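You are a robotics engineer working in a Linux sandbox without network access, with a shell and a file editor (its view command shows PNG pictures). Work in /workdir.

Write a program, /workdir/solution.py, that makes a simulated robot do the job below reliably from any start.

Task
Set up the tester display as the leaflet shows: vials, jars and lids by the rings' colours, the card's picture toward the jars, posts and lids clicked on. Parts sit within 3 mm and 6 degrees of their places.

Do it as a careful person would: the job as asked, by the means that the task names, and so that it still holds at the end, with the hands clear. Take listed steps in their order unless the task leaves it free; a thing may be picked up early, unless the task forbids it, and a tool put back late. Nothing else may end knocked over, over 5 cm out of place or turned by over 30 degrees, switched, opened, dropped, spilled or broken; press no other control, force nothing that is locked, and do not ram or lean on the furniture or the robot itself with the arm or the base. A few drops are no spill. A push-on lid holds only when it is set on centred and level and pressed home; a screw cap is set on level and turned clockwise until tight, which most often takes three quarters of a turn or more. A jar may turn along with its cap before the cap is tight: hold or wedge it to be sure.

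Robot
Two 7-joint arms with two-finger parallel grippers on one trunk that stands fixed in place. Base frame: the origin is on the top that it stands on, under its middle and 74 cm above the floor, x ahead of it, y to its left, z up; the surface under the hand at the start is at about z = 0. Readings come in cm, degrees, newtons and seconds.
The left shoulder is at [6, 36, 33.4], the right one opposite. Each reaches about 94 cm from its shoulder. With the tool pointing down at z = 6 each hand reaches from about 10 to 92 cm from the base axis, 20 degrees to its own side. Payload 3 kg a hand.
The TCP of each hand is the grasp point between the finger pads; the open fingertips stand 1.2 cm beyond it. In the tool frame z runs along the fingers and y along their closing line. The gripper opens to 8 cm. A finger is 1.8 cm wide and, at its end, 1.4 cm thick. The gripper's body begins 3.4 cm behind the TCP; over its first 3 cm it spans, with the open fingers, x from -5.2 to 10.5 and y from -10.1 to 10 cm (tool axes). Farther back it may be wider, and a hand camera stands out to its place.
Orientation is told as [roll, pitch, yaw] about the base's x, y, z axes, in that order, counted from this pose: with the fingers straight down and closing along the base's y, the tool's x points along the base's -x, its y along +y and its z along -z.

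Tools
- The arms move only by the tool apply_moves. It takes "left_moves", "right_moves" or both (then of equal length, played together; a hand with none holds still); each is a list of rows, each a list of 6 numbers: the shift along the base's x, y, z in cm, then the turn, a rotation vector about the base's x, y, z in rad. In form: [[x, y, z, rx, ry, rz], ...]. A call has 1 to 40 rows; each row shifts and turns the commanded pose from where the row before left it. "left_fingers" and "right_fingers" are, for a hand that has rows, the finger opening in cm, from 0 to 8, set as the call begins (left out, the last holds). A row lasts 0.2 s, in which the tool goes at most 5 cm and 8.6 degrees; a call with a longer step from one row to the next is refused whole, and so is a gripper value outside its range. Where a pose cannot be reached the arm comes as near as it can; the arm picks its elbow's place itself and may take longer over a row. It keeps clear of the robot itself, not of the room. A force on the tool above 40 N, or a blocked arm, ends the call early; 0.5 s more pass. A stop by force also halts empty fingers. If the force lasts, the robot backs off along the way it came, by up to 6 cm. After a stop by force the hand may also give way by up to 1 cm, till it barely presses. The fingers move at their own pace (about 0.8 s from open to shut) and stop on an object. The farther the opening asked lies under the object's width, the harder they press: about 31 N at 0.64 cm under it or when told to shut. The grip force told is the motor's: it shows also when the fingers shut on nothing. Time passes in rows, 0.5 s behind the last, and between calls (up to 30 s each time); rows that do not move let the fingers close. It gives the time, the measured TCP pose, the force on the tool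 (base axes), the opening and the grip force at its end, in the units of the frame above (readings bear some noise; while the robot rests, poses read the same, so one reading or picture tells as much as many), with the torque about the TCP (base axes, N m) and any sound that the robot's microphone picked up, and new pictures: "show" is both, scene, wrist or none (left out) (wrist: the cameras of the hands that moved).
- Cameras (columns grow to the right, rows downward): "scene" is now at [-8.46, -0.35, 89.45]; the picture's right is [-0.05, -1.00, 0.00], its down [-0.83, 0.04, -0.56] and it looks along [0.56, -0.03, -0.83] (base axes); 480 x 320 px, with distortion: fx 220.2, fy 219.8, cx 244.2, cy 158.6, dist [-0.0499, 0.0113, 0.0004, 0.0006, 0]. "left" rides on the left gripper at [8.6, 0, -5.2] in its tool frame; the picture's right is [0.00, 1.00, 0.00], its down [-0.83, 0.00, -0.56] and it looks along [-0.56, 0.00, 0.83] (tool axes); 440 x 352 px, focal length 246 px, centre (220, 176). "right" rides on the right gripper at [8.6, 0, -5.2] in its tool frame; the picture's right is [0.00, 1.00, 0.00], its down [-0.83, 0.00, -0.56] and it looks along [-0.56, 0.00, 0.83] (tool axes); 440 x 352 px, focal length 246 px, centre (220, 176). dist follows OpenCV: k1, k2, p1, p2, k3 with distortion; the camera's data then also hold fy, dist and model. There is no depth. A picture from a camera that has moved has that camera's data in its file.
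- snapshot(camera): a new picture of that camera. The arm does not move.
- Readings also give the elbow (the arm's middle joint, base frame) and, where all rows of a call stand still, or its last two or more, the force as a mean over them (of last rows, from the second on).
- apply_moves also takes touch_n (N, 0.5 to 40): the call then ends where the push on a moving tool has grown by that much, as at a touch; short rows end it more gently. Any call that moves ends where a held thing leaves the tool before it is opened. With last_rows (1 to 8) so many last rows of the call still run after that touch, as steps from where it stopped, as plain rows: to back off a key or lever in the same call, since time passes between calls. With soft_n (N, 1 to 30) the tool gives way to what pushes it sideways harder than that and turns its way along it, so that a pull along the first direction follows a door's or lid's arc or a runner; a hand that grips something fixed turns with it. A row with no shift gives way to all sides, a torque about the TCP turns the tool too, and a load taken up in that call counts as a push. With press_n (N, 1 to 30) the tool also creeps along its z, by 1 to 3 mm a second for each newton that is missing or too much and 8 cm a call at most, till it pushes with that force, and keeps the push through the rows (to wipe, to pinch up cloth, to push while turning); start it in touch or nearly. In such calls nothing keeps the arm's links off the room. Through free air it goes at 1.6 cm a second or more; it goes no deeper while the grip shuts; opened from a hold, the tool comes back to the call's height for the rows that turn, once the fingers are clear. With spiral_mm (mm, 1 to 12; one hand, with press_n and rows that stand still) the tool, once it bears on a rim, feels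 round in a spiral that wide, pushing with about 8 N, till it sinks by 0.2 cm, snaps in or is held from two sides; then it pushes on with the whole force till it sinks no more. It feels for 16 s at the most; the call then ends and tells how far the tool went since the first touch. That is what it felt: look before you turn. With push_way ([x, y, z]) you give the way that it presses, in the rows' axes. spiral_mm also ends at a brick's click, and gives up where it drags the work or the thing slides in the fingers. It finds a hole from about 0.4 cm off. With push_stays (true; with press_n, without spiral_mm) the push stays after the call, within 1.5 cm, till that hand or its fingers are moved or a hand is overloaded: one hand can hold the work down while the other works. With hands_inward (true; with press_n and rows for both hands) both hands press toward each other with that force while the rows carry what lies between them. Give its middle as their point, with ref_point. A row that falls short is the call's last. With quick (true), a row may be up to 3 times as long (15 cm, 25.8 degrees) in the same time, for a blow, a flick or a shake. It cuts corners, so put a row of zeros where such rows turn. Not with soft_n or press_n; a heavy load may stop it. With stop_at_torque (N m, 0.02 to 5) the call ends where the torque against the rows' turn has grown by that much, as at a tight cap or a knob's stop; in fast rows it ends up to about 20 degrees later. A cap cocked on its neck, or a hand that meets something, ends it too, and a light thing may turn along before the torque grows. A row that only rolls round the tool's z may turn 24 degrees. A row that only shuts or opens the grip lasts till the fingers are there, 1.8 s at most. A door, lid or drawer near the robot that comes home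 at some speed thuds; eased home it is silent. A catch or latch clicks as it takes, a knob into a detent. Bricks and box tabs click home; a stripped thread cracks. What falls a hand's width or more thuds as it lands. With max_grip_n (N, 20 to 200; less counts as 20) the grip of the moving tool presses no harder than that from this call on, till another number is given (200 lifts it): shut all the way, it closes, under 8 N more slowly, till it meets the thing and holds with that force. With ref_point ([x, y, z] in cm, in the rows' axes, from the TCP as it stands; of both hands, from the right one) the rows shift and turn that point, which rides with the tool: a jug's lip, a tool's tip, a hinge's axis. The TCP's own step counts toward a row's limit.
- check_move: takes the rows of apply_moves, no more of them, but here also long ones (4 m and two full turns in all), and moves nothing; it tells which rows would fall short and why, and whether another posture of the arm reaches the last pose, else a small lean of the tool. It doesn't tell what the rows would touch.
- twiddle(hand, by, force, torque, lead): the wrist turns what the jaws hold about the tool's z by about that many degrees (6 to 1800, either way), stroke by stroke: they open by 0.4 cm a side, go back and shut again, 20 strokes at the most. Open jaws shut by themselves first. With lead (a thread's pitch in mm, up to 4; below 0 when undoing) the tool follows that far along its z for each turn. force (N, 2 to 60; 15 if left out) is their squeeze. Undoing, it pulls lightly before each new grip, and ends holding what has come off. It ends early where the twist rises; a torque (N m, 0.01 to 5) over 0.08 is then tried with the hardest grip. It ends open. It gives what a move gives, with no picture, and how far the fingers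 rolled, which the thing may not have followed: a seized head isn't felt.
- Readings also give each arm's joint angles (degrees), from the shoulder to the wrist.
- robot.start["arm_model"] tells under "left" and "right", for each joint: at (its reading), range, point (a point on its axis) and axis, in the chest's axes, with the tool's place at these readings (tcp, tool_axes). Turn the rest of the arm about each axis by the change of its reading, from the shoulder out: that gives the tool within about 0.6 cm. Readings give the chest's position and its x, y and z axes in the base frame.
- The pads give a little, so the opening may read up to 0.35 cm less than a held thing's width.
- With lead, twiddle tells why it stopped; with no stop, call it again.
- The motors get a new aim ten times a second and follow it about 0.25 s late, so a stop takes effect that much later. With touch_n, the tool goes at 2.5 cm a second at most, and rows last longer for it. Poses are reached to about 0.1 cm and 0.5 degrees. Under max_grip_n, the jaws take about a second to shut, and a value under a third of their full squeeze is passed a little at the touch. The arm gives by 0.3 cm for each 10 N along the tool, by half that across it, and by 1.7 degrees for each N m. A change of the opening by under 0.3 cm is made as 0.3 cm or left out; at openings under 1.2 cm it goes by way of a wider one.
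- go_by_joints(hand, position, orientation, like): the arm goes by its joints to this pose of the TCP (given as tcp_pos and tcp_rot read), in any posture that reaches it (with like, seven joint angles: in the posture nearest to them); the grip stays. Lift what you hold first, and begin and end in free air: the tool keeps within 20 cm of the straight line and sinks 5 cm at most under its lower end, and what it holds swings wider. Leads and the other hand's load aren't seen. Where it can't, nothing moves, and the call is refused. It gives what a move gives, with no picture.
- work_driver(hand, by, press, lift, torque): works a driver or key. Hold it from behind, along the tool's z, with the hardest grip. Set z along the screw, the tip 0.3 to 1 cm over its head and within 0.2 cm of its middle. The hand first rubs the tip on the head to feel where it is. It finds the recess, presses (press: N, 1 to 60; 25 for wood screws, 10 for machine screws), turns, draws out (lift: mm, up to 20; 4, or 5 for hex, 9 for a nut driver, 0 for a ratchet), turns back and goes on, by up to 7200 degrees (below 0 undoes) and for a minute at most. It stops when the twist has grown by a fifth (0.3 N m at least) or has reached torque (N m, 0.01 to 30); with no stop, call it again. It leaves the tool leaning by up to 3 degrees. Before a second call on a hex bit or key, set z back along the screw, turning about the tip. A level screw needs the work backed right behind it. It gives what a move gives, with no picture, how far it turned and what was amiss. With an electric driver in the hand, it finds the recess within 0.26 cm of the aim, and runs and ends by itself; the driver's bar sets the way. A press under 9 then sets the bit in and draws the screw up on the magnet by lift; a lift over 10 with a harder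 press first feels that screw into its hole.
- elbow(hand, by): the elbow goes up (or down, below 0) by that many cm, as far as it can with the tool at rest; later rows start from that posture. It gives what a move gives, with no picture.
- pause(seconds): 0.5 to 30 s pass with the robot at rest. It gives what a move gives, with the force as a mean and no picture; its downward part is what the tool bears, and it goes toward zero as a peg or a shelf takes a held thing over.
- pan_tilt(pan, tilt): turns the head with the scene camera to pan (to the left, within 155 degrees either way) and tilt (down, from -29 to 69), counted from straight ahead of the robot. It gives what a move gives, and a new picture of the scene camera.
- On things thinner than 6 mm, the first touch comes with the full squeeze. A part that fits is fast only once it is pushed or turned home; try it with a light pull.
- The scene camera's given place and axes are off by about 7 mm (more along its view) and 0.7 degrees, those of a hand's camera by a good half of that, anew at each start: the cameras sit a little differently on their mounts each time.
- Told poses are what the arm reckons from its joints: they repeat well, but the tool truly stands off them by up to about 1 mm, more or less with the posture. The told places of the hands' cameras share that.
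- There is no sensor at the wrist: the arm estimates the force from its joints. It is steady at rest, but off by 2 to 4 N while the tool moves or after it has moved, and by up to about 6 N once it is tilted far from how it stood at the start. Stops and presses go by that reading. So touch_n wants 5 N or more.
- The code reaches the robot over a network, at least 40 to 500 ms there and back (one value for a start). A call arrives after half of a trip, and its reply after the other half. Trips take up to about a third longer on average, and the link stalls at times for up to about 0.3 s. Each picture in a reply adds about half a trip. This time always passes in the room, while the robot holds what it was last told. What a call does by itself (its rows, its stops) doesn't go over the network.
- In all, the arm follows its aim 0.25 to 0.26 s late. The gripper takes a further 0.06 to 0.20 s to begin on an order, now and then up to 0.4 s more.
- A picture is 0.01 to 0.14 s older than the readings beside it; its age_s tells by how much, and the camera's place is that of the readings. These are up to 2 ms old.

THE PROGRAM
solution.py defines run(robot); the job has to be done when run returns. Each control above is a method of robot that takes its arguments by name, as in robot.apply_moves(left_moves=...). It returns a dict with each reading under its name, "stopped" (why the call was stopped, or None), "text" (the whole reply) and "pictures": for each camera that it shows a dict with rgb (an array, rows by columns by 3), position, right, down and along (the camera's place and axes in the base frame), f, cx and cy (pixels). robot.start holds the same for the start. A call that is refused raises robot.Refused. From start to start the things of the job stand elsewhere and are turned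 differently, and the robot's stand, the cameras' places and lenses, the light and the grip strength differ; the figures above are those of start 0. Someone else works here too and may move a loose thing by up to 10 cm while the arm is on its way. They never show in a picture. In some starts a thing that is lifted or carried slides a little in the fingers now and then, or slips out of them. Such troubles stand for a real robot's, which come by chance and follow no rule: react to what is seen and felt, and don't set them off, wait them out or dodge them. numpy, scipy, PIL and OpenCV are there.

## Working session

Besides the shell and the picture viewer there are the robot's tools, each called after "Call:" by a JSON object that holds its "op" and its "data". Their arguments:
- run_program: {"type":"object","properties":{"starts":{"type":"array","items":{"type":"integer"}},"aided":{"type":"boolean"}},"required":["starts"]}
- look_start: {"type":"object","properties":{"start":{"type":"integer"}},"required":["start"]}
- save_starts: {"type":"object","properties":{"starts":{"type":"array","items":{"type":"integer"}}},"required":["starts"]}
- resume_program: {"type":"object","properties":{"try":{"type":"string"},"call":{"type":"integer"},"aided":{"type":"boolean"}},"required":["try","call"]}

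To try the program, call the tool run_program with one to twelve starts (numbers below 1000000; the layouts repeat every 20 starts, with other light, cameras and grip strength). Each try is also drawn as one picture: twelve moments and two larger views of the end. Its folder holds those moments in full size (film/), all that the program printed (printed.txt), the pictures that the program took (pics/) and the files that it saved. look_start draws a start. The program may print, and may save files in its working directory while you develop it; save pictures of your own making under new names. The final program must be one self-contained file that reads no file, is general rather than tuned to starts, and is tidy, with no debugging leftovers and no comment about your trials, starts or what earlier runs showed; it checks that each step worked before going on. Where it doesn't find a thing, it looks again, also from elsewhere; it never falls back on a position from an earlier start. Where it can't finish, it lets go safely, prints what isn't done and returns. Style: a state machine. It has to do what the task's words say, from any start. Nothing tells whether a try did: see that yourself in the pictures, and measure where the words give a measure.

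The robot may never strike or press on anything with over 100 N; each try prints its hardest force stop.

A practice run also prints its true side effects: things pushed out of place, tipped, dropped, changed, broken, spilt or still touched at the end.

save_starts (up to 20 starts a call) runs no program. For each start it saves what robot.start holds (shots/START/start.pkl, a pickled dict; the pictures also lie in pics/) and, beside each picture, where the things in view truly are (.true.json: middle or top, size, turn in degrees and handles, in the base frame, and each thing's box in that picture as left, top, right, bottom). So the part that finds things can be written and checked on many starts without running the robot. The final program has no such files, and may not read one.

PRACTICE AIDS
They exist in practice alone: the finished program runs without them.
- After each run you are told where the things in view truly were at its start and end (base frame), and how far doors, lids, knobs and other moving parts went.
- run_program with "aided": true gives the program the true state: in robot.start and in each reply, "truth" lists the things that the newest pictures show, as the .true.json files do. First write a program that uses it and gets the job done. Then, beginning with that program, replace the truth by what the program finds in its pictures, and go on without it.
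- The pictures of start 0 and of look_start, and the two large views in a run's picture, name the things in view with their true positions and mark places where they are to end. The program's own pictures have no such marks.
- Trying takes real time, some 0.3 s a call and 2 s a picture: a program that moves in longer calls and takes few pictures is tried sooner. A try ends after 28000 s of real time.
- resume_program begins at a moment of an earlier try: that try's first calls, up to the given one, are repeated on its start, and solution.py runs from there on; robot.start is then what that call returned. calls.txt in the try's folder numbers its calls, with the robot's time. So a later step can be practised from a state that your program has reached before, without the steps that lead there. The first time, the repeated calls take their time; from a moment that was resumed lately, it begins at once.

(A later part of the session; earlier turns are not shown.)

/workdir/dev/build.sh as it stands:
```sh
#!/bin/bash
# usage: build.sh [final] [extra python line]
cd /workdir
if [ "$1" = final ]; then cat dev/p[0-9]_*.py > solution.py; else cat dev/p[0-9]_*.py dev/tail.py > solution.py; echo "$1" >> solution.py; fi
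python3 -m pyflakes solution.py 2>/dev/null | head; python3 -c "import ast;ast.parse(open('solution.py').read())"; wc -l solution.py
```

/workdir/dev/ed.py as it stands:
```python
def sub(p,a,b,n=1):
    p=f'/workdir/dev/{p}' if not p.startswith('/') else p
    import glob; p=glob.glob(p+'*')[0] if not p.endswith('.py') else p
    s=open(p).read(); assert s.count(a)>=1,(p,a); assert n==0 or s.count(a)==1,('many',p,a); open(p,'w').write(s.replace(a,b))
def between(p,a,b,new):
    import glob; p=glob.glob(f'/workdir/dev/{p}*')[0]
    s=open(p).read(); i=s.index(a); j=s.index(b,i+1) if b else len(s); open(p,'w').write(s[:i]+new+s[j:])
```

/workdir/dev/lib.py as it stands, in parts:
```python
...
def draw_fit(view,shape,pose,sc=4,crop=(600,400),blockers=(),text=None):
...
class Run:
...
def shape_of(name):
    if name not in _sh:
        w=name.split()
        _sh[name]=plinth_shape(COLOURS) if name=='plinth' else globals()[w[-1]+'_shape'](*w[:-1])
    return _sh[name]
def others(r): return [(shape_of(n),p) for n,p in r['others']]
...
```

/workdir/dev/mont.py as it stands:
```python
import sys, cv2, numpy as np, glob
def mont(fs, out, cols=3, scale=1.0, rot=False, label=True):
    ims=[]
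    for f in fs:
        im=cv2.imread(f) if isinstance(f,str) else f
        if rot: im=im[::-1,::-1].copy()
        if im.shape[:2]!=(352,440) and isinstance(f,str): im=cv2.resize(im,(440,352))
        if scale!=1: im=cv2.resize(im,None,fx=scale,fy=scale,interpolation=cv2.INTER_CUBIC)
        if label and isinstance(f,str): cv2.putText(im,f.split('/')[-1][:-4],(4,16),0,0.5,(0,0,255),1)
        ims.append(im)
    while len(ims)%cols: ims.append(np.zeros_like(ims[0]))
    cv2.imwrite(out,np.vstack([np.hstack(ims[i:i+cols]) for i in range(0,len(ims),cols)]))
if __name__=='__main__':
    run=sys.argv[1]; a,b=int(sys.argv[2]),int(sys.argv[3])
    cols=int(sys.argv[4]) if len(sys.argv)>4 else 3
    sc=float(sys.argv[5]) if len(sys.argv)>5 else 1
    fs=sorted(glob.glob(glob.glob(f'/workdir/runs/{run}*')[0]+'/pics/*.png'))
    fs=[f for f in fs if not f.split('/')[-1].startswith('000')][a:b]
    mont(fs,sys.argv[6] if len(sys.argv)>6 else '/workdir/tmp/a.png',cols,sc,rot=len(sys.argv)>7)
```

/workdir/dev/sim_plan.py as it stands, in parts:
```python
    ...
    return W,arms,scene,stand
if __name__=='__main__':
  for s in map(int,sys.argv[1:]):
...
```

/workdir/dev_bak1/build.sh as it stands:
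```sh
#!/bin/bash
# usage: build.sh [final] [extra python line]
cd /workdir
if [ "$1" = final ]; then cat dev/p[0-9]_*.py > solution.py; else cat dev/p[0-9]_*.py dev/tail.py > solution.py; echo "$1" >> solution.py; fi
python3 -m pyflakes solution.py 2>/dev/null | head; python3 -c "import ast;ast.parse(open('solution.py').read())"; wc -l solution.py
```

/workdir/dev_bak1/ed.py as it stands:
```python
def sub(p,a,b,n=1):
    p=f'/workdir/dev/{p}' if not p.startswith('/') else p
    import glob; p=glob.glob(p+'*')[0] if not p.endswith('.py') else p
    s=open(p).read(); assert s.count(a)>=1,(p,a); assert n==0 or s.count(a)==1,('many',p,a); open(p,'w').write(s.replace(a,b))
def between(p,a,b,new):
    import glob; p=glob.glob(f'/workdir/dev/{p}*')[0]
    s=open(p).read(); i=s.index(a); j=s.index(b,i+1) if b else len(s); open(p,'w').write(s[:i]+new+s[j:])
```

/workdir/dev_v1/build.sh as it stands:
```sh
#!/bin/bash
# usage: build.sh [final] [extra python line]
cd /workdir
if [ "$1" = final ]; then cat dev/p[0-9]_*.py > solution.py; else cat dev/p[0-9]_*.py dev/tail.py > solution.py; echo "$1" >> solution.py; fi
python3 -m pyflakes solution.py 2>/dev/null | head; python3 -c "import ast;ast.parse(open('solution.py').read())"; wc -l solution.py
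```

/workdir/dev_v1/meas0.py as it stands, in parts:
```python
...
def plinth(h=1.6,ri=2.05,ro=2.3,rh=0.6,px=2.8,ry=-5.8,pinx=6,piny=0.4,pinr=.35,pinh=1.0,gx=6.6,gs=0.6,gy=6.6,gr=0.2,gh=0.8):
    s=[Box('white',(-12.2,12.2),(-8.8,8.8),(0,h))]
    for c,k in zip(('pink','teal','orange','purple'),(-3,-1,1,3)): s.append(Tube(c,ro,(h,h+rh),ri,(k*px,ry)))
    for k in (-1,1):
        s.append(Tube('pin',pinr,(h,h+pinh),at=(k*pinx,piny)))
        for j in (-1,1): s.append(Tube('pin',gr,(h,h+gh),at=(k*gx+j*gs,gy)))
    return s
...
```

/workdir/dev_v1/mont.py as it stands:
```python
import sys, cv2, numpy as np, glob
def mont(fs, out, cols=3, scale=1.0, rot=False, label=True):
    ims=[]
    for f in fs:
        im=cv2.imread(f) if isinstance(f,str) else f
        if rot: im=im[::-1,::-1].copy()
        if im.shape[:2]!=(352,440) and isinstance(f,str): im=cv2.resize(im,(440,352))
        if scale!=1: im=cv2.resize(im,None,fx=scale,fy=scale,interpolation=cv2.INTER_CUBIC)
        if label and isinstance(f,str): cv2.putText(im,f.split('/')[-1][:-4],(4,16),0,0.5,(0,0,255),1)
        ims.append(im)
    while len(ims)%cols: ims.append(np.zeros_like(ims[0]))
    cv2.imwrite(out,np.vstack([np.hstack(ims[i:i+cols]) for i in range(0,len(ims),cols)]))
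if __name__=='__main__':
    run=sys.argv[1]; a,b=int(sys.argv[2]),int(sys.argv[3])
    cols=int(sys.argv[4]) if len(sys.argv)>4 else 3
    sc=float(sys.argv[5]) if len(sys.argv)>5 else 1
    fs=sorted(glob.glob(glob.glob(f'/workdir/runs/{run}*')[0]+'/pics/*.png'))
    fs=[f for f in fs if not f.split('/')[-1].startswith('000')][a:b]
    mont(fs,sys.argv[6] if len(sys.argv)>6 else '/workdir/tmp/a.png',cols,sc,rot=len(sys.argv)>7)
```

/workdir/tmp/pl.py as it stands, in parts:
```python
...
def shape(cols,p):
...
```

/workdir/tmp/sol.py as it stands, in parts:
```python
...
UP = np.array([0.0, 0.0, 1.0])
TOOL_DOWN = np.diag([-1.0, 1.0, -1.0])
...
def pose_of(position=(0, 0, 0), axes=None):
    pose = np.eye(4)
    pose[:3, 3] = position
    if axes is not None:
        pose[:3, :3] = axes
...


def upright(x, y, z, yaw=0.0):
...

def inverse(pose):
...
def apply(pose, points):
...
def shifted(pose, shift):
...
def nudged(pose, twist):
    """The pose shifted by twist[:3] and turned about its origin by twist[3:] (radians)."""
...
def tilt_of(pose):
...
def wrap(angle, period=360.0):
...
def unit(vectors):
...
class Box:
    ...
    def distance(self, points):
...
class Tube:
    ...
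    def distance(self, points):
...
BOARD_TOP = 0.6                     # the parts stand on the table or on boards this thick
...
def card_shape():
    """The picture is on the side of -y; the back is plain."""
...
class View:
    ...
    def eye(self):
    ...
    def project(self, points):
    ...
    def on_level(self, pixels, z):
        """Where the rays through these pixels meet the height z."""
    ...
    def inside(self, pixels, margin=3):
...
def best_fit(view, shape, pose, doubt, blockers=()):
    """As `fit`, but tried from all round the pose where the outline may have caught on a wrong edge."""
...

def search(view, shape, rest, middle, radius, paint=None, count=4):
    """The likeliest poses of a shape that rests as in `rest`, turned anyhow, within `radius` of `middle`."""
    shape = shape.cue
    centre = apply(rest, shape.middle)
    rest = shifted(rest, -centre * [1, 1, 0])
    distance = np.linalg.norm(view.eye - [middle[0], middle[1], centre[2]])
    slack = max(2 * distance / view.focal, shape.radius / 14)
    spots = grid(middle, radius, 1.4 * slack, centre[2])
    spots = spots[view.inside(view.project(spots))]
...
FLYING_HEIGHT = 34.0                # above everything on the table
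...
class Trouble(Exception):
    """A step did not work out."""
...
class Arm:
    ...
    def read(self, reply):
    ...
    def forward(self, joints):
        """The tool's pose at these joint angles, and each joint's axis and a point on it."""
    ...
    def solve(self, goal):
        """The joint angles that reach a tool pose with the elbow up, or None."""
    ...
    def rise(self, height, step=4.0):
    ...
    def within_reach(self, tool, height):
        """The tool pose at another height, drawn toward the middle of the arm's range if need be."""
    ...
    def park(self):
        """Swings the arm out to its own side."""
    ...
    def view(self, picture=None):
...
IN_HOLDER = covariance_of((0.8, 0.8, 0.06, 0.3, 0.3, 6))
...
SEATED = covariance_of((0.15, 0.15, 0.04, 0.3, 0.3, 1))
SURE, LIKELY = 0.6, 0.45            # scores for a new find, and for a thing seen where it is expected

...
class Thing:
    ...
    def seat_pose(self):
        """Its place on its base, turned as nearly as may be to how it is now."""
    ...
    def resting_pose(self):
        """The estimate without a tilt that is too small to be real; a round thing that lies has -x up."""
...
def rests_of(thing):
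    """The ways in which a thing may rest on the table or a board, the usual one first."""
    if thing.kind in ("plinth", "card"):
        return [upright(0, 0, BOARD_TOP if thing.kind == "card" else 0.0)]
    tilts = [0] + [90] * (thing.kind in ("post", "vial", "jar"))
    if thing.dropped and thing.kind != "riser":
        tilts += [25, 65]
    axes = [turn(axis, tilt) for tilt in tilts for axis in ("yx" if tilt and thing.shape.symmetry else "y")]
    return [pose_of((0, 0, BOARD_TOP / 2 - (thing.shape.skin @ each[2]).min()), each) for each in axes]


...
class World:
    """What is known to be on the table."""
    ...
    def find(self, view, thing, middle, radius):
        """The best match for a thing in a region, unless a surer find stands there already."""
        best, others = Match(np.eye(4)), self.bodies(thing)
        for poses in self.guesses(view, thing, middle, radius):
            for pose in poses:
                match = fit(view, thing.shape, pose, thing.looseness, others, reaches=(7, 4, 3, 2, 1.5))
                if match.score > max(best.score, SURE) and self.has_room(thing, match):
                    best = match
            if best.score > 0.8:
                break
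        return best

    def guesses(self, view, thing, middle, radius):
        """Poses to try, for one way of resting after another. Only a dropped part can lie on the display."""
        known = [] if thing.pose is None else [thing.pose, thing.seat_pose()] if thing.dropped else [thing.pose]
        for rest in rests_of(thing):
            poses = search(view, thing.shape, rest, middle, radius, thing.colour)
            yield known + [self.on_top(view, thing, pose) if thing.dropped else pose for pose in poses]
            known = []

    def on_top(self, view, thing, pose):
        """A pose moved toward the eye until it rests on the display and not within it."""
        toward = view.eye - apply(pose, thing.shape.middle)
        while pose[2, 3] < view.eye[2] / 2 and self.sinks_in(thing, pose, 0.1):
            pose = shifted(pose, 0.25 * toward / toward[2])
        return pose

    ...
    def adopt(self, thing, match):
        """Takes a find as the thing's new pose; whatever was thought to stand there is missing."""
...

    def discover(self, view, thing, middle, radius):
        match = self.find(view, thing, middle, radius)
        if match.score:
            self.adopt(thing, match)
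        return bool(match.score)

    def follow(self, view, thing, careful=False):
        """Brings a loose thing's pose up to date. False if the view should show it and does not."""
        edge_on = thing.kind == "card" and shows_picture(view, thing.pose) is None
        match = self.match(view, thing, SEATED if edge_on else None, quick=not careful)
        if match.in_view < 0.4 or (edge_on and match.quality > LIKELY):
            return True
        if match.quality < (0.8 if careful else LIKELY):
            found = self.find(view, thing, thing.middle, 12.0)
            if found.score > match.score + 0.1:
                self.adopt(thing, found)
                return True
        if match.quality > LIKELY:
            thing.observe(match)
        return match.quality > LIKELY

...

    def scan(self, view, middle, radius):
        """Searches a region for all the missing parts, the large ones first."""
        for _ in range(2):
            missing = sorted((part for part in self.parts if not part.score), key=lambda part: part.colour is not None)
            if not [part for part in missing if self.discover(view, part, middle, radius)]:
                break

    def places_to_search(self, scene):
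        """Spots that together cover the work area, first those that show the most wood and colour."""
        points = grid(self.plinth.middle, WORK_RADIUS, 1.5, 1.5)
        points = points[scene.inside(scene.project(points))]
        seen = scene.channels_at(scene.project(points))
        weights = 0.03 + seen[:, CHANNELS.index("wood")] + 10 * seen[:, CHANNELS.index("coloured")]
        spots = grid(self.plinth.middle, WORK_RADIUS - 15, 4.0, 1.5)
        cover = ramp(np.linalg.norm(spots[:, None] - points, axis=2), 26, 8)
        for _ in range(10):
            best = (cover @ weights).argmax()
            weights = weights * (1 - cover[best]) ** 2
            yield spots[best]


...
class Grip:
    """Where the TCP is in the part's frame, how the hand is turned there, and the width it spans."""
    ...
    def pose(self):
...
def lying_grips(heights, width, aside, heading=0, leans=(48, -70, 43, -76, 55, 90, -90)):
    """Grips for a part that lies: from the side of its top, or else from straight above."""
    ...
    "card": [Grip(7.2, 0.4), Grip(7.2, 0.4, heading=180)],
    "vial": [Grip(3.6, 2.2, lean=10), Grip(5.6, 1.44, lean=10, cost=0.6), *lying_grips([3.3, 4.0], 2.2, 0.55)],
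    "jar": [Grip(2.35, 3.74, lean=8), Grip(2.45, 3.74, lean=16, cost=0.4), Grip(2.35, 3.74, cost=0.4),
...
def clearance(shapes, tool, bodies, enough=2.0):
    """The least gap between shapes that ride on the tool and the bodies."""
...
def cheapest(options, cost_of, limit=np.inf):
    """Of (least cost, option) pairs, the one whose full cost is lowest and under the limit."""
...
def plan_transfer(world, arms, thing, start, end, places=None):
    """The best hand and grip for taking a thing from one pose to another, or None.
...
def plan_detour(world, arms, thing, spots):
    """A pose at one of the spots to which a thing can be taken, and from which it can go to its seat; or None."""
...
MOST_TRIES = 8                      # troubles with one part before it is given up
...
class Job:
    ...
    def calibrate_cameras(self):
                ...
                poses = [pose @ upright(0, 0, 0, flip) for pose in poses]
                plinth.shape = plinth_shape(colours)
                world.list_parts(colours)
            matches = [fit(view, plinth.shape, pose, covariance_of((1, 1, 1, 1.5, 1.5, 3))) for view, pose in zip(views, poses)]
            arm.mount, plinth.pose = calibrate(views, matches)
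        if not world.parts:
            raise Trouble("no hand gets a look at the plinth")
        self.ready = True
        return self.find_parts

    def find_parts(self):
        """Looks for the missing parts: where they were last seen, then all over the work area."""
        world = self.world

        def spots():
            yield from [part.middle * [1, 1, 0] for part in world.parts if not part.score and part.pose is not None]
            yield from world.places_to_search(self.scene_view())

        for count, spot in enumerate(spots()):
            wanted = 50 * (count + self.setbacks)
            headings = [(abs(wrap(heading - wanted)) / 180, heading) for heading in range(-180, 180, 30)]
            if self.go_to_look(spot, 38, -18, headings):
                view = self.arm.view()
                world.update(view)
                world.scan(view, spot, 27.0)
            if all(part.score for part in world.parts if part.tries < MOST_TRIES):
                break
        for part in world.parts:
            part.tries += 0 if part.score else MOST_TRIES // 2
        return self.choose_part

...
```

```bash
cd /workdir/dev; cat > t_card.py <<'EOF'
from lib import *
import sol
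RUNS=[d.split('/')[-1] for d in sorted(glob.glob('/workdir/runs/01[3-9]_*')+glob.glob('/workdir/runs/02*_*')) if '014' not in d]
def card_views():
    pos,neg=[],[]
    for d in RUNS:
        R=Run(d); s=int(d.split('start')[1])
        C=[r for r in R.rec if r['thing']=='card' and r['target'] and r['q']>.8 and r['state']=='size_up']
        if not C: continue
        card=C[0]['pose']; stop=C[0]['n']; seen=set()
        for r in R.rec:
            if r['n']<=stop and r['n'] not in seen and r['state'] in ('find_parts','size_up'):
                seen.add(r['n']); v=R.view(r); c=apply(card,shape_of('card').middle)
                (pos if v.inside(v.project(c),20) and np.linalg.norm(c-v.eye)<55 else neg).append((s,r['n'],v,card,r))
    return pos,neg
def centre_of(v): return v.on_level(v.centre[None]-[0,.08*v.focal],1.5)[0]
def run(V,verbose=True):
    out=[]
    for s,n,v,card,r in V:
        W=World([(shape_of(a),p) for a,p in r['others'] if a!='card']); th=Thing('card',card_shape()); W.parts=[th]
        W.plinth.pose=upright(200,0,0)
        t=time.time(); m=W.find(v,th,centre_of(v),27); t=time.time()-t
        d=np.linalg.norm(m.pose[:2,3]-card[:2,3])
        tr=best_fit(v,th.shape,card,IN_HOLDER,W.fixtures)
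        out.append((m.score,d))
        if verbose: print(s,n,r['state'],f"off{np.linalg.norm(centre_of(v)[:2]-card[:2,3]):.0f} side{unit(apply(inverse(card),v.eye)-[0,0,4])[1]:.2f} true s{tr.score:.2f} | s{m.score:.2f} q{m.quality:.2f} v{m.in_view:.2f}",f'd{d:.1f}' if m.score else '',f'{t:.1f}s')
    return np.array(out)
if __name__=='__main__':
    pos,neg=card_views(); sol.SURE=.4
    run(pos); print('neg'); o=run(neg,False); print(np.sort(o[:,0])[::-1])
EOF
python3 t_card.py
```

```text
1 12 find_parts off13 side-0.49 true s0.83 | s0.99 q0.99 v1.00 d0.5 1.1s
1 13 find_parts off12 side-0.00 true s0.90 | s0.98 q0.98 v1.00 d0.3 1.2s
1 25 size_up off11 side-0.36 true s0.29 | s0.00 q0.00 v0.00  1.5s
1 30 size_up off2 side0.37 true s0.71 | s0.82 q0.82 v1.00 d0.4 1.4s
1 31 find_parts off1 side0.06 true s0.86 | s0.97 q0.97 v1.00 d0.4 1.2s
1 32 size_up off2 side0.37 true s0.76 | s0.82 q0.82 v1.00 d0.4 1.4s
2 12 find_parts off19 side-0.37 true s0.99 | s0.99 q0.99 v1.00 d0.1 1.2s
2 13 find_parts off9 side-0.12 true s0.81 | s0.97 q0.97 v1.00 d0.2 1.3s
2 24 size_up off10 side-0.10 true s0.98 | s0.99 q0.99 v1.00 d0.1 1.4s
2 29 size_up off2 side-0.46 true s1.00 | s0.99 q0.99 v1.00 d0.1 1.4s
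3 12 find_parts off18 side-0.39 true s0.99 | s0.99 q0.99 v1.00 d0.1 1.2s
3 22 size_up off15 side-0.51 true s0.88 | s0.88 q1.00 v0.76 d0.1 1.5s
3 27 size_up off2 side0.49 true s0.95 | s0.95 q0.95 v1.00 d0.1 1.4s
10 12 find_parts off17 side-0.44 true s0.99 | s0.99 q0.99 v1.00 d0.2 1.1s
10 14 find_parts off8 side0.17 true s0.98 | s0.99 q0.99 v1.00 d0.2 1.2s
10 23 size_up off11 side-0.14 true s0.99 | s0.99 q0.99 v1.00 d0.2 1.5s
10 28 size_up off2 side-0.49 true s0.99 | s0.99 q0.99 v1.00 d0.0 1.4s
11 12 find_parts off16 side-0.33 true s1.00 | s0.00 q0.00 v0.00  1.1s
11 13 find_parts off10 side0.17 true s0.95 | s0.96 q0.96 v1.00 d0.1 1.3s
11 25 size_up off7 side0.04 true s0.99 | s0.67 q0.75 v0.78 d8.4 1.5s
11 26 find_parts off6 side-0.06 true s0.99 | s0.49 q0.49 v1.00 d3.3 1.3s
11 27 size_up off7 side0.04 true s0.99 | s0.61 q0.61 v1.00 d0.2 1.5s
11 28 find_parts off7 side-0.07 true s0.99 | s0.99 q0.99 v1.00 d0.1 1.4s
11 29 size_up off7 side0.02 true s0.94 | s0.59 q0.67 v0.75 d9.0 1.6s
11 34 size_up off2 side-0.49 true s0.99 | s0.99 q0.99 v1.00 d0.0 1.4s
4 12 find_parts off14 side-0.37 true s1.00 | s0.00 q0.00 v0.00  1.2s
4 23 size_up off14 side-0.26 true s0.57 | s0.00 q0.00 v0.00  1.5s
4 24 find_parts off14 side-0.36 true s1.00 | s1.00 q1.00 v1.00 d0.0 1.3s
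4 25 size_up off14 side-0.26 true s0.61 | s0.46 q0.46 v0.94 d30.4 1.5s
4 30 size_up off2 side-0.48 true s0.99 | s0.99 q0.99 v1.00 d0.0 1.4s
5 12 find_parts off13 side-0.26 true s1.00 | s0.00 q0.00 v0.00  1.3s
5 13 find_parts off7 side-0.10 true s0.99 | s1.00 q1.00 v1.00 d0.1 1.3s
5 28 size_up off2 side0.50 true s0.96 | s0.95 q0.95 v1.00 d0.0 1.5s
6 12 find_parts off16 side-0.31 true s0.99 | s0.49 q0.49 v0.92 d11.2 1.3s
6 15 find_parts off5 side0.20 true s0.95 | s0.94 q0.94 v1.00 d0.2 1.2s
6 25 size_up off11 side-0.14 true s1.00 | s0.99 q0.99 v1.00 d0.2 1.5s
6 30 size_up off2 side0.49 true s0.96 | s0.96 q0.96 v1.00 d0.0 1.4s
7 12 find_parts off17 side-0.35 true s1.00 | s1.00 q1.00 v1.00 d0.1 1.3s
7 23 size_up off7 side0.02 true s0.99 | s0.68 q0.68 v0.92 d5.5 1.5s
7 28 size_up off2 side0.48 true s0.94 | s0.94 q0.94 v1.00 d0.0 1.4s
8 12 find_parts off17 side-0.34 true s1.00 | s1.00 q1.00 v1.00 d0.2 1.3s
8 23 size_up off9 side0.00 true s1.00 | s1.00 q1.00 v1.00 d0.2 1.5s
8 28 size_up off1 side0.50 true s0.95 | s0.95 q0.95 v1.00 d0.0 1.4s
9 12 find_parts off15 side-0.29 true s0.99 | s0.00 q0.00 v0.00  1.2s
9 13 find_parts off10 side0.02 true s0.76 | s0.68 q0.68 v0.98 d1.1 1.3s
9 24 size_up off8 side-0.05 true s0.97 | s0.57 q0.57 v1.00 d1.1 1.6s
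9 25 find_parts off8 side-0.12 true s0.95 | s0.96 q0.96 v1.00 d0.1 1.2s
9 28 find_parts off15 side-0.53 true s0.94 | s0.94 q0.94 v1.00 d0.0 1.2s
9 30 find_parts off10 side0.11 true s0.93 | s0.93 q0.93 v1.00 d0.0 1.3s
9 32 find_parts off29 side-0.57 true s0.93 | s0.66 q0.71 v0.82 d8.8 1.2s
9 34 find_parts off8 side-0.12 true s0.98 | s0.99 q0.99 v1.00 d0.1 1.2s
9 37 find_parts off15 side-0.53 true s0.93 | s0.93 q0.93 v1.00 d0.0 1.1s
9 39 find_parts off10 side0.11 true s0.94 | s0.94 q0.94 v1.00 d0.1 1.2s
9 41 find_parts off29 side-0.57 true s0.90 | s0.00 q0.00 v0.00  1.2s
9 43 size_up off2 side-0.48 true s1.00 | s1.00 q1.00 v1.00 d0.0 1.5s
22 12 find_parts off20 side-0.40 true s1.00 | s1.00 q1.00 v1.00 d0.2 1.3s
22 13 find_parts off9 side-0.15 true s0.97 | s0.98 q0.98 v1.00 d0.1 1.4s
22 16 find_parts off18 side0.21 true s0.95 | s0.96 q0.96 v0.96 d0.2 1.4s
22 29 size_up off11 side-0.14 true s1.00 | s0.98 q0.98 v1.00 d0.2 1.6s
22 35 size_up off2 side-0.48 true s0.99 | s0.99 q0.99 v1.00 d0.0 1.5s
24 12 find_parts off14 side-0.37 true s1.00 | s1.00 q1.00 v1.00 d0.1 1.2s
24 24 size_up off12 side-0.22 true s0.76 | s0.76 q1.00 v0.61 d0.1 1.5s
24 30 size_up off2 side-0.49 true s0.99 | s0.99 q0.99 v1.00 d0.0 1.5s
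29 12 find_parts off15 side-0.29 true s1.00 | s1.00 q1.00 v1.00 d0.7 1.4s
29 13 find_parts off10 side0.04 true s0.88 | s0.60 q0.86 v0.54 d13.6 1.3s
29 26 size_up off8 side-0.04 true s0.41 | s0.99 q0.99 v1.00 d0.6 1.6s
29 29 size_up off8 side-0.04 true s1.00 | s0.88 q0.88 v1.00 d0.6 1.6s
29 32 size_up off8 side-0.04 true s0.95 | s0.64 q0.64 v1.00 d2.0 1.5s
29 42 find_parts off14 side-0.38 true s0.98 | s0.00 q0.00 v0.00  1.2s
29 43 size_up off2 side0.49 true s0.93 | s0.92 q0.92 v1.00 d0.0 1.4s
37 12 find_parts off19 side-0.38 true s1.00 | s1.00 q1.00 v1.00 d0.2 1.3s
37 15 find_parts off5 side0.02 true s1.00 | s0.70 q0.70 v1.00 d4.4 1.2s
37 35 size_up off2 side-0.48 true s0.99 | s0.99 q0.99 v1.00 d0.0 1.5s
neg
[0.79 0.7  0.62 0.61 0.57 0.56 0.56 0.55 0.54 0.52 0.52 0.51 0.47 0.47 0.45 0.44 0.42 0.41 0.4  0.   0.   0.   0.   0.   0.   0.   0.   0.   0.   0.   0.   0.   0.   0.   0.   0.   0.   0.   0.
 0.   0.   0.   0.   0.   0.   0.   0.   0.   0.   0.   0.   0.  ]
```

```bash
cd /workdir/dev; python3 - <<'EOF'
from ed import *
sub('p3','''def search(view, shape, rest''','''def white_strips(view, height, length):
    """The middles and yaws of thin white lines that have about that length if they are at that height."""
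    ridges = cv2.morphologyEx(np.sqrt(view.linear).min(axis=2), cv2.MORPH_TOPHAT, np.ones((9, 9))) > 0.15
    lines = cv2.HoughLinesP(ridges.astype(np.uint8), 1, np.pi / 720, 60, minLineLength=70, maxLineGap=2)
    strips = []
    for ends in [] if lines is None else lines.reshape(-1, 2, 2):
        first, second = view.on_level(ends, height)[:, :2]
        middle, along = (first + second) / 2, second - first
        strips.append((abs(np.linalg.norm(along) - length), middle, np.degrees(np.arctan2(along[1], along[0]))))
    return [(middle, yaw) for error, middle, yaw in sorted(strips, key=lambda strip: strip[0])[:4] if error < 0.15 * length]


def search(view, shape, rest''')
sub('p5','''        for rest in rests_of(thing):
            poses = search''','''        if thing.kind == "card":        # its top edge stands out from any side
            strips = white_strips(view, BOARD_TOP + 2 * thing.shape.half[2], 2 * thing.shape.half[0])
            yield [upright(*spot, BOARD_TOP, yaw + flip) for spot, yaw in strips for flip in (0, 180)]
        for rest in rests_of(thing):
            poses = search''')
EOF
python3 t_card.py | awk '{ if ($0 !~ /\| s(0.9|1.0)/) print }'
```

```text
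1 25 size_up off11 side-0.36 true s0.29 | s0.00 q0.00 v0.00  1.6s
1 30 size_up off2 side0.37 true s0.71 | s0.82 q0.82 v1.00 d0.4 0.1s
1 32 size_up off2 side0.37 true s0.76 | s0.82 q0.82 v1.00 d0.4 0.1s
3 22 size_up off15 side-0.51 true s0.88 | s0.88 q1.00 v0.76 d0.1 1.5s
4 23 size_up off14 side-0.26 true s0.57 | s0.00 q0.00 v0.00  1.6s
4 25 size_up off14 side-0.26 true s0.61 | s0.46 q0.46 v0.94 d30.4 1.6s
9 13 find_parts off10 side0.02 true s0.76 | s0.76 q0.76 v1.00 d0.1 1.5s
9 32 find_parts off29 side-0.57 true s0.93 | s0.66 q0.71 v0.82 d8.8 1.3s
9 41 find_parts off29 side-0.57 true s0.90 | s0.00 q0.00 v0.00  1.3s
24 24 size_up off12 side-0.22 true s0.76 | s0.76 q1.00 v0.61 d0.1 1.5s
neg
[0.79 0.7  0.62 0.61 0.57 0.56 0.56 0.55 0.55 0.54 0.52 0.52 0.47 0.47 0.45 0.44 0.42 0.41 0.4  0.   0.   0.   0.   0.   0.   0.   0.   0.   0.   0.   0.   0.   0.   0.   0.   0.   0.   0.   0.
 0.   0.   0.   0.   0.   0.   0.   0.   0.   0.   0.   0.   0.  ]
```

```bash
cd /workdir/dev; python3 - <<'EOF'
from ed import *
between('p5','''    def guesses(self''','''    def on_top''','''    def guesses(self, view, thing, middle, radius):
        """Poses to try, for one way of resting after another. Only a dropped part can lie on the display."""
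        known = [] if thing.pose is None else [thing.pose, thing.seat_pose()] if thing.dropped else [thing.pose]
        if thing.kind == "card":        # it stands in its holder, and its top edge shows from any side
            strips = white_strips(view, BOARD_TOP + 2 * thing.shape.half[2], 2 * thing.shape.half[0])
            yield known + [upright(*spot, BOARD_TOP, yaw + flip) for spot, yaw in strips for flip in (0, 180)]
            return
        for rest in rests_of(thing):
            poses = search(view, thing.shape, rest, middle, radius, thing.colour)
            yield known + [self.on_top(view, thing, pose) if thing.dropped else pose for pose in poses]
            known = []

''')
sub('p5','''    if thing.kind in ("plinth", "card"):
        return [upright(0, 0, BOARD_TOP if thing.kind == "card" else 0.0)]
''','''    if thing.kind == "plinth":
        return [np.eye(4)]
''')
sub('p5','''SURE, LIKELY = 0.6, 0.45            # scores for a new find, and for a thing seen where it is expected''','''CERTAIN, SURE, LIKELY = 0.8, 0.6, 0.45      # scores that end a search, that make a find, and that bear out a guess''')
sub('p5','if best.score > 0.8:','if best.score > CERTAIN:')
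sub('p5','(0.8 if careful else LIKELY)','(CERTAIN if careful else LIKELY)')
between('p5','''    def discover(self''','''    def follow(''','''    def discover(self, view, thing, middle, radius, to_beat=0.0):
        match = self.find(view, thing, middle, radius)
        if match.score > to_beat:
            self.adopt(thing, match)
        return match.score > to_beat

''')
between('p5','''    def scan(self''','''    def places_to_search''','''    def scan(self, view, middle, radius):
        """Searches a region for the missing and the doubtful parts, the large ones first."""
        for _ in range(2):
            wanted = sorted((part for part in self.parts if part.score < CERTAIN and not part.placed),
                            key=lambda part: part.colour is not None)
            if not [part for part in wanted if self.discover(view, part, middle, radius, part.score + 0.05)]:
                break

''')
sub('p7','''            if all(part.score for part in world.parts if part.tries < MOST_TRIES):
                break''','''            enough = CERTAIN if count < 4 else SURE
            if all(part.placed or part.score > enough for part in world.parts if part.tries < MOST_TRIES):
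                break''')
sub('p6','''    "vial": [Grip(3.6, 2.2, lean=10), Grip(5.6, 1.44, lean=10, cost=0.6), *lying_grips([3.3, 4.0], 2.2, 0.55)],''','''    "vial": [Grip(3.6, 2.2, lean=10), Grip(5.6, 1.44, lean=10, cost=0.6), Grip(3.9, 2.2, lean=-38, cost=0.9),
             *lying_grips([3.3, 4.0], 2.2, 0.55)],''')
EOF
python3 t_card.py | awk '{ if ($0 !~ /\| s(0.9|1.0)/) print }'; grep -h "go_by\|no way" /workdir/runs/016_start2[49]/calls.txt | head -3; grep -n -B6 -A8 "no way" /workdir/runs/016_start2[49]/log.txt | cut -c1-260; grep -n "no way" /workdir/runs/016_start2[49]/printed.txt
```

```text
1 25 size_up off11 side-0.36 true s0.29 | s0.00 q0.00 v0.00  0.0s
1 30 size_up off2 side0.37 true s0.71 | s0.82 q0.82 v1.00 d0.4 0.1s
1 32 size_up off2 side0.37 true s0.76 | s0.82 q0.82 v1.00 d0.4 0.1s
3 22 size_up off15 side-0.51 true s0.88 | s0.00 q0.00 v0.00  0.0s
4 23 size_up off14 side-0.26 true s0.57 | s0.00 q0.00 v0.00  0.0s
4 25 size_up off14 side-0.26 true s0.61 | s0.00 q0.00 v0.00  0.0s
9 13 find_parts off10 side0.02 true s0.76 | s0.76 q0.76 v1.00 d0.1 0.1s
9 28 find_parts off15 side-0.53 true s0.94 | s0.00 q0.00 v0.00  0.0s
9 32 find_parts off29 side-0.57 true s0.93 | s0.00 q0.00 v0.00  0.0s
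9 37 find_parts off15 side-0.53 true s0.93 | s0.00 q0.00 v0.00  0.0s
9 41 find_parts off29 side-0.57 true s0.90 | s0.00 q0.00 v0.00  0.0s
9 43 size_up off2 side-0.48 true s1.00 | s0.45 q0.45 v1.00 d1.7 0.1s
22 35 size_up off2 side-0.48 true s0.99 | s0.49 q0.49 v1.00 d1.2 0.1s
24 24 size_up off12 side-0.22 true s0.76 | s0.00 q0.00 v0.00  0.0s
neg
[0.55 0.   0.   0.   0.   0.   0.   0.   0.   0.   0.   0.   0.   0.   0.   0.   0.   0.   0.   0.   0.   0.   0.   0.   0.   0.   0.   0.   0.   0.   0.   0.   0.   0.   0.   0.   0.   0.   0.
 0.   0.   0.   0.   0.   0.   0.   0.   0.   0.   0.   0.   0.  ]
2 3.4 s go_by_joints
3 6.5 s go_by_joints
5 11.6 s go_by_joints
/workdir/runs/016_start24/printed.txt:7:approach (orange vial): it found no way there; nothing moved
/workdir/runs/016_start29/printed.txt:18:approach (teal lid): it found no way there; nothing moved
```

```bash
cd /workdir/dev; cat > d4.py <<'EOF'
from t_card import *
pos,neg=card_views()
for k,thr,gap in ((9,.15,2),(9,.15,4),(9,.1,3),(13,.15,3),(13,.1,3),(11,.12,5),(15,.2,3)):
    miss=[]
    for s,n,v,card,r in pos:
        ridges = cv2.morphologyEx(np.sqrt(v.linear).min(axis=2), cv2.MORPH_TOPHAT, np.ones((k, k))) > thr
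        lines = cv2.HoughLinesP(ridges.astype(np.uint8), 1, np.pi / 720, 60, minLineLength=70, maxLineGap=gap)
        S=[]
        for ends in [] if lines is None else lines.reshape(-1, 2, 2):
            a,b=v.on_level(ends,9)[:,:2]; S.append((abs(np.linalg.norm(a-b)-20),np.linalg.norm((a+b)/2-card[:2,3])))
        S=[d for e,d in sorted(S)[:4] if e<3]
        if not S or min(S)>.9: miss.append((s,n))
    print(k,thr,gap,len(miss),miss)
ims=[]
for s,n,v,card,r in pos:
    if (s,n) in ((9,43),(22,35),(9,28)):
        ridges = cv2.morphologyEx(np.sqrt(v.linear).min(axis=2), cv2.MORPH_TOPHAT, np.ones((9, 9))) > .15
        im=(np.sqrt(v.linear)*255).astype(np.uint8)[:,:,::-1].copy(); im2=im.copy(); im2[ridges]=(0,0,255); ims.append(np.vstack([im,im2]))
cv2.imwrite('/workdir/tmp/a.png',np.hstack(ims))
EOF
python3 d4.py;  grep -n -B3 -A3 "recover" /workdir/runs/016_start29/log.txt | cut -c1-220 | tail -24;  grep -n -B5 -A1 "recover" /workdir/runs/016_start24/log.txt | cut -c1-220 | head -8
```

```text
9 0.15 2 11 [(1, 25), (3, 22), (4, 23), (4, 25), (9, 28), (9, 32), (9, 37), (9, 41), (9, 43), (22, 35), (24, 24)]
9 0.15 4 11 [(1, 25), (3, 22), (4, 23), (4, 25), (9, 28), (9, 32), (9, 37), (9, 41), (9, 43), (22, 35), (24, 24)]
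9 0.1 3 8 [(1, 25), (3, 22), (4, 23), (4, 25), (4, 30), (22, 35), (24, 24), (24, 30)]
13 0.15 3 11 [(1, 25), (3, 22), (10, 14), (10, 28), (4, 23), (4, 25), (9, 28), (9, 32), (9, 37), (9, 41), (24, 24)]
13 0.1 3 8 [(1, 25), (3, 22), (10, 14), (4, 23), (4, 25), (4, 30), (6, 15), (24, 24)]
11 0.12 5 7 [(1, 25), (3, 22), (4, 23), (4, 25), (24, 24), (24, 30), (29, 13)]
15 0.2 3 14 [(1, 25), (1, 30), (1, 31), (3, 22), (4, 23), (4, 25), (9, 28), (9, 32), (9, 37), (9, 41), (22, 16), (22, 29), (24, 24), (24, 30)]
--
245-[131   214s r 205] == grasp riser 
246-[132   216s r 207]     apply l 7 {'touch_n': 9} [44.5, -22.53, 5.57] [-0.4, 0.0, -72.0] F [-0.3, 1.1, 1.8] g 5.71 J [55, 48, 2, 89, -1, 43, -15] ez 48.6 STOP stopped in row 5 (left hand): the force on the tool change
247-[132   216s r 207] !! TROUBLE grasp riser the fingers met something on the way down
248:[132   216s r 207] == recover riser 
249-[133   218s r 208]     apply l 1 {'left_fingers': 6.31} [44.49, -22.52, 5.58] [-0.3, 0.0, -72.0] F [-0.3, 0.9, 1.0] g 6.29 J [55, 48, 2, 89, -1, 43, -15] ez 48.6  
250-[134   221s r 211]     apply l 15  [44.44, -22.44, 34.11] [0.1, -0.1, -72.0] F [1.0, 0.6, 1.0] g 6.29 J [54, 28, 4, 79, -2, 74, -14] ez 57.6  
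251-[134   221s r 211] == choose_part riser 
--
306-[164   273s r 266]     pic 38 left
307-[164   273s r 267]   find 38 card q0.00 v0.00 
308-[164   273s r 267] !! TROUBLE size_up card it is not where it was
309:[164   273s r 267] == recover card 
310-[165   275s r 268]     apply l 1 {'left_fingers': 8.0} [60.99, 34.19, 23.21] [0.0, 0.0, -0.1] F [0.8, -0.5, 1.0] g 7.99 J [-2, 8, 4, 125, -1, 48, 2] ez 63.68  
311-[166   277s r 269]     apply l 6  [60.99, 34.21, 34.03] [0.0, 0.0, -0.1] F [1.2, -0.5, 0.5] g 7.99 J [-2, 0, 4, 117, 0, 63, 2] ez 65.02  
312-[166   277s r 269] == choose_part card 
--
836-[428   690s r 717]   plan teal lid (38.11,30.62,0.69) y-40.7 t1.0 ('right', (1.5, 3.76, 0.0, 0.0, 8, 0.0, 0.0), -131, -161, np.float64(2.25)) 0.9s
837-[429   696s r 720]     apply l 6  [57.41, 16.67, 33.96] [-0.2, -8.0, -154.4] F [0.8, -0.5, 1.9] g 4.37 J [12, 3, 6, 112, 6, 70, -138] ez 64.49  
838-[430   700s r 722]     go_by l 0  [42.03, 61.18, 41.93] [-0.2, 0.1, 35.3] F [1.5, -0.7, 1.2] g 4.37 J [-32, -22, -2, 128, -1, 73, 1] ez 65.8  
839:[430   700s r 723] == recover teal lid 
840-[431   701s r 723]     apply r 1 {'right_fingers': 3.43} [42.13, -61.21, 41.95] [0.1, 0.1, -35.1] F [0.6, -1.2, -2.8] g 3.43 J [-33, -22, -2, 128, 0, 73, 1] ez 65.82  
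841-[431   701s r 723] == choose_part teal lid 
842-[431   701s r 724]   plan pink lid (37.99,37.78,0.70) y-20.7 t0.0 ('left', (1.5, 3.76, 0.0, 0.0, 8, 0.0, 0.0), -156, 174, np.float64(2.34)) 0.9s
382-[198   420s r 431]   plan orange vial (58.31,-28.39,0.67) y5.5 t0.5 ('left', (3.6, 2.2, 0.0, 0.0, 10, 0.0, 0.0), -54, -99, np.float64(2.0)) 1.7s
383-[198   420s r 431] == approach orange vial 
384-[198   420s r 433]   plan orange vial (58.31,-28.39,0.67) y5.5 t0.5 ('left', (3.6, 2.2, 0.0, 0.0, 10, 0.0, 0.0), -54, -99, np.float64(2.0)) 1.7s
385-[199   430s r 438]     apply r 5  [62.83, -8.94, 34.03] [-0.1, -9.9, -138.7] F [-0.1, 0.8, 0.4] g 2.78 J [16, 21, 12, 88, -6, 81, -192] ez 60.11  
386-[200   435s r 441]     go_by r 0  [42.09, -61.24, 41.98] [0.0, 0.1, -35.1] F [0.0, 0.9, 1.3] g 2.78 J [-34, -22, -1, 128, 0, 73, 0] ez 65.81  
387:[200   435s r 441] == recover orange vial 
388-[201   437s r 442]     apply l 1 {'left_fingers': 8.0} [41.99, 61.22, 41.96] [0.0, -0.3, 34.9] F [-1.1, -2.0, 1.0] g 7.96 J [-34, -22, -1, 129, 0, 73, 0] ez 65.8  
--
```

View /workdir/tmp/a.png

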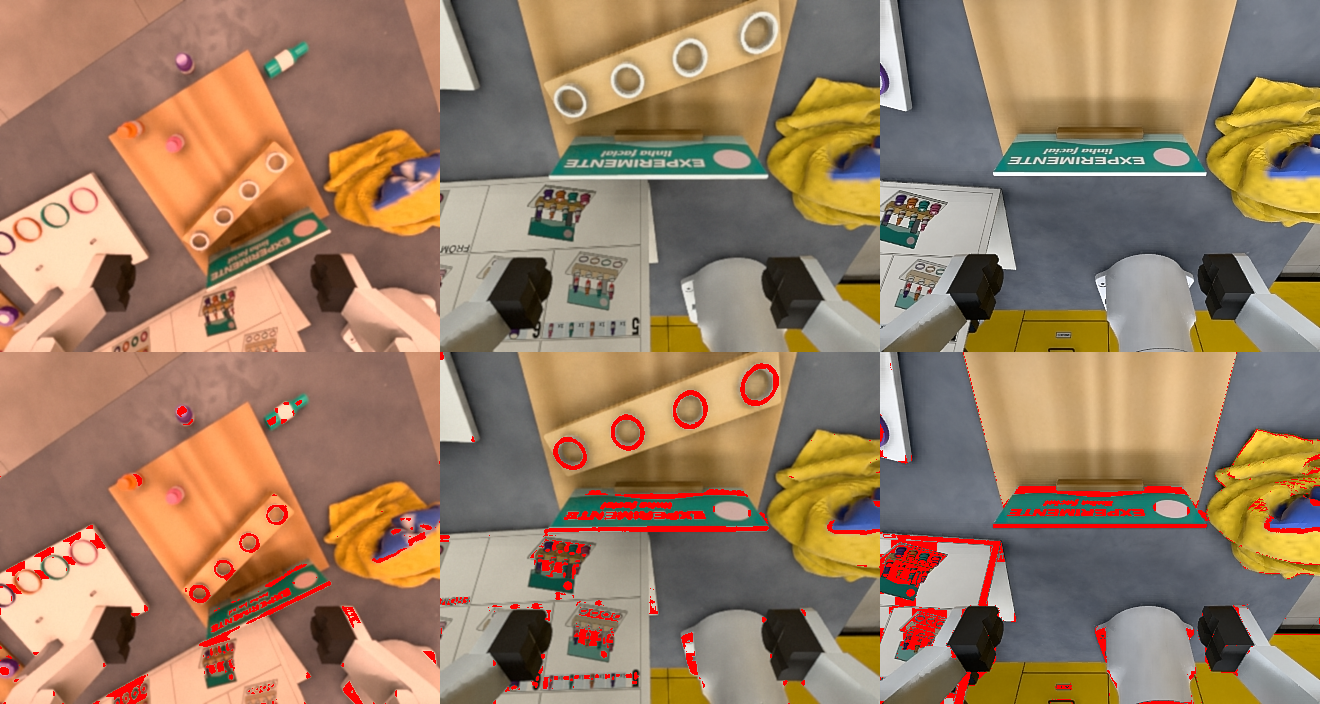

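```bash
cd /workdir/dev; python3 - <<'EOF'
from ed import *
between('p3','''def white_strips''','''def search(view''','''def white_strips(view, height, length):
    """The middles and yaws of thin white lines that have about that length if they are at that height."""
    ridges, strips = cv2.morphologyEx(np.sqrt(view.linear).min(axis=2), cv2.MORPH_TOPHAT, np.ones((11, 11))), []
    for contrast in (0.1, 0.16, 0.25):
        lines = cv2.HoughLinesP((ridges > contrast).astype(np.uint8), 1, np.pi / 720, 60, minLineLength=70, maxLineGap=3)
        for ends in [] if lines is None else lines.reshape(-1, 2, 2):
            first, second = view.on_level(ends, height)[:, :2]
            middle, along = (first + second) / 2, second - first
            strips.append((abs(np.linalg.norm(along) - length), middle, np.degrees(np.arctan2(along[1], along[0]))))
    return [(middle, yaw) for error, middle, yaw in sorted(strips, key=lambda strip: strip[0])[:10] if error < 0.15 * length]


''')
between('p4','''    def fly(self''','''    def park(''','''    def go_by_joints(self, goal):
        joints = self.solve(goal)
        if joints is None:
            raise Trouble(f"the {self.name} hand has no posture for its goal")
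        orientation = Rotation.from_matrix(goal[:3, :3] @ TOOL_DOWN).as_euler("xyz", degrees=True)
        self.read(self.robot.go_by_joints(hand=self.name, position=goal[:3, 3].tolist(),
                                          orientation=orientation.tolist(), like=joints.tolist()))
        self.aim, self.parked = goal if self.miss(goal) < 0.5 else self.pose, False

    def fly(self, goal):
        """Takes the empty hand over everything to above a goal, and the elbow up; a wide swing goes in two."""
        self.rise(FLYING_HEIGHT)
        above = self.within_reach(goal, max(FLYING_HEIGHT, goal[2, 3]))
        try:
            self.go_by_joints(above)
        except self.robot.Refused:
            halfway = self.forward((self.joints + self.solve(above)) / 2)[0]
            self.go_by_joints(self.within_reach(halfway, FLYING_HEIGHT + 4))
            self.go_by_joints(above)

''')
between('p6','''def plan_detour''','''def plan_look''','''def plan_detour(world, arms, thing, spots):
    """A pose at one of the spots to which a thing can be taken, and from which it can go to its seat; or None."""
    rest, bodies, places = thing.resting_pose(), world.bodies(thing), {}
    settling = np.radians(wrap(tilt_of(rest), 90)) * unit(np.cross(rest[:3, 2], UP))
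    settled = pose_of(axes=nudged(rest, [0, 0, 0, *settling])[:3, :3])
    settled = shifted(settled, -np.append(apply(settled, thing.shape.middle)[:2], apply(settled, thing.shape.skin)[:, 2].min()))

    def awkwardness(spot):
        room = min([9.0] + [shape.distance(apply(inverse(pose), spot[None])) for shape, pose in bodies])
        return np.linalg.norm(spot - thing.middle) / 10 - room

    def first_leg(pose):
        plan = plan_transfer(world, arms, thing, rest, pose)
        return plan.cost / 4 if plan else np.inf

    tried = []
    for spot in sorted(spots, key=awkwardness):
        if len(tried) < 12 and all(np.linalg.norm(spot - other) > 5 for other in tried):
            tried.append(spot)
            poses = [upright(*spot, yaw) @ settled
                     for yaw in (range(0, 360, 30) if thing.shape.symmetry or tilt_of(rest) > 45 else [0])]
            onward = [(plan_transfer(world, arms, thing, pose, thing.seat_pose(), places), pose) for pose in poses
                      if clearance([(thing.shape, np.eye(4))], pose, bodies) > 1.0]
            stopover = cheapest([(plan.cost, pose) for plan, pose in onward if plan], first_leg)[1]
            if stopover is not None:
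                return stopover
    return None


''')
EOF
python3 t_card.py | awk '{ if ($0 !~ /\| s(0.9|1.0)/) print }'; ./build.sh "_STOP = lambda job, name: job.setbacks > 10"
```

```text
1 25 size_up off11 side-0.36 true s0.29 | s0.00 q0.00 v0.00  0.1s
1 30 size_up off2 side0.37 true s0.71 | s0.82 q0.82 v1.00 d0.4 0.4s
1 32 size_up off2 side0.37 true s0.76 | s0.82 q0.82 v1.00 d0.4 0.3s
3 22 size_up off15 side-0.51 true s0.88 | s0.00 q0.00 v0.00  0.0s
4 23 size_up off14 side-0.26 true s0.57 | s0.00 q0.00 v0.00  0.0s
4 25 size_up off14 side-0.26 true s0.61 | s0.00 q0.00 v0.00  0.0s
9 13 find_parts off10 side0.02 true s0.76 | s0.76 q0.76 v1.00 d0.1 0.3s
24 24 size_up off12 side-0.22 true s0.76 | s0.00 q0.00 v0.00  0.0s
neg
[0.8  0.67 0.67 0.62 0.6  0.58 0.56 0.51 0.5  0.48 0.45 0.42 0.41 0.4  0.   0.   0.   0.   0.   0.   0.   0.   0.   0.   0.   0.   0.   0.   0.   0.   0.   0.   0.   0.   0.   0.   0.   0.   0.
 0.   0.   0.   0.   0.   0.   0.   0.   0.   0.   0.   0.   0.  ]
1980 solution.py
```

```bash
cd /workdir/dev; cat > d5.py <<'EOF'
from t_card import *
pos,neg=card_views(); ims=[]
for s,n,v,card,r in neg:
    W=World([(shape_of(a),p) for a,p in r['others'] if a!='card']); th=Thing('card',card_shape()); W.parts=[th]; W.plinth.pose=upright(200,0,0)
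    m=W.find(v,th,centre_of(v),27)
    if m.score: ims.append(draw_fit(v,th.shape,m.pose,1,None,W.fixtures,f'{s} {n} s{m.score:.2f} v{m.in_view:.2f}'))
cv2.imwrite('/workdir/tmp/a.png',np.hstack(ims[:4]))
EOF
python3 d5.py
```

```text
(no output)
```

View /workdir/tmp/a.png

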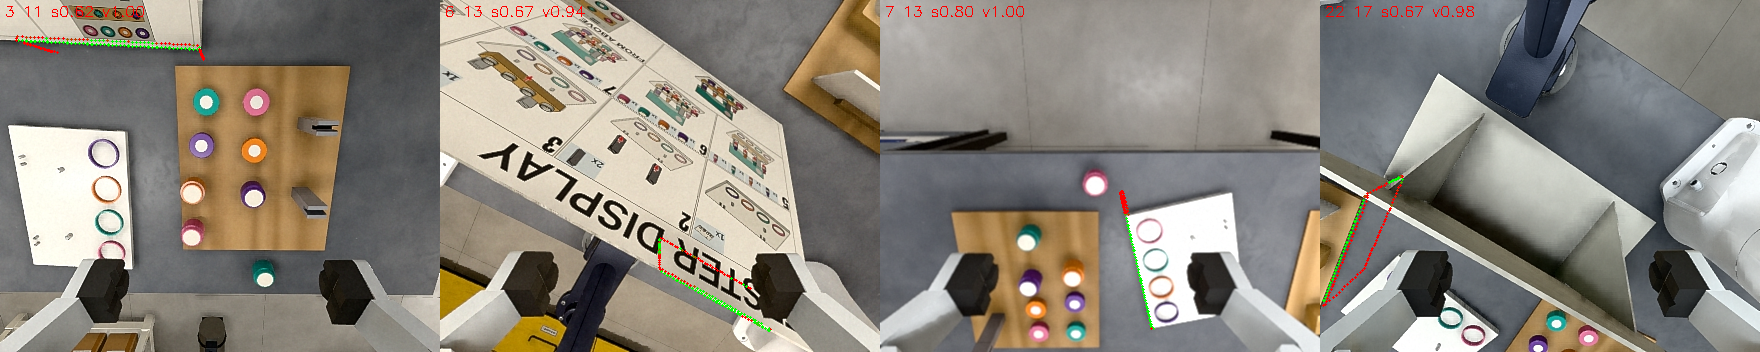

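```bash
cd /workdir/dev; python3 - <<'EOF'
from ed import *
sub('p5','''        """Searches a region for the missing and the doubtful parts, the large ones first."""
        for _ in range(2):
            wanted = sorted((part for part in self.parts if part.score < CERTAIN and not part.placed),''','''        """Searches a region for the missing parts, the large ones first, and for better matches of the others."""
        for _ in range(2):
            wanted = sorted((part for part in self.parts if part.score < 0.88 and not part.placed),''')
EOF
./build.sh "_STOP = lambda job, name: job.setbacks > 10"
```

```text
1980 solution.py
```

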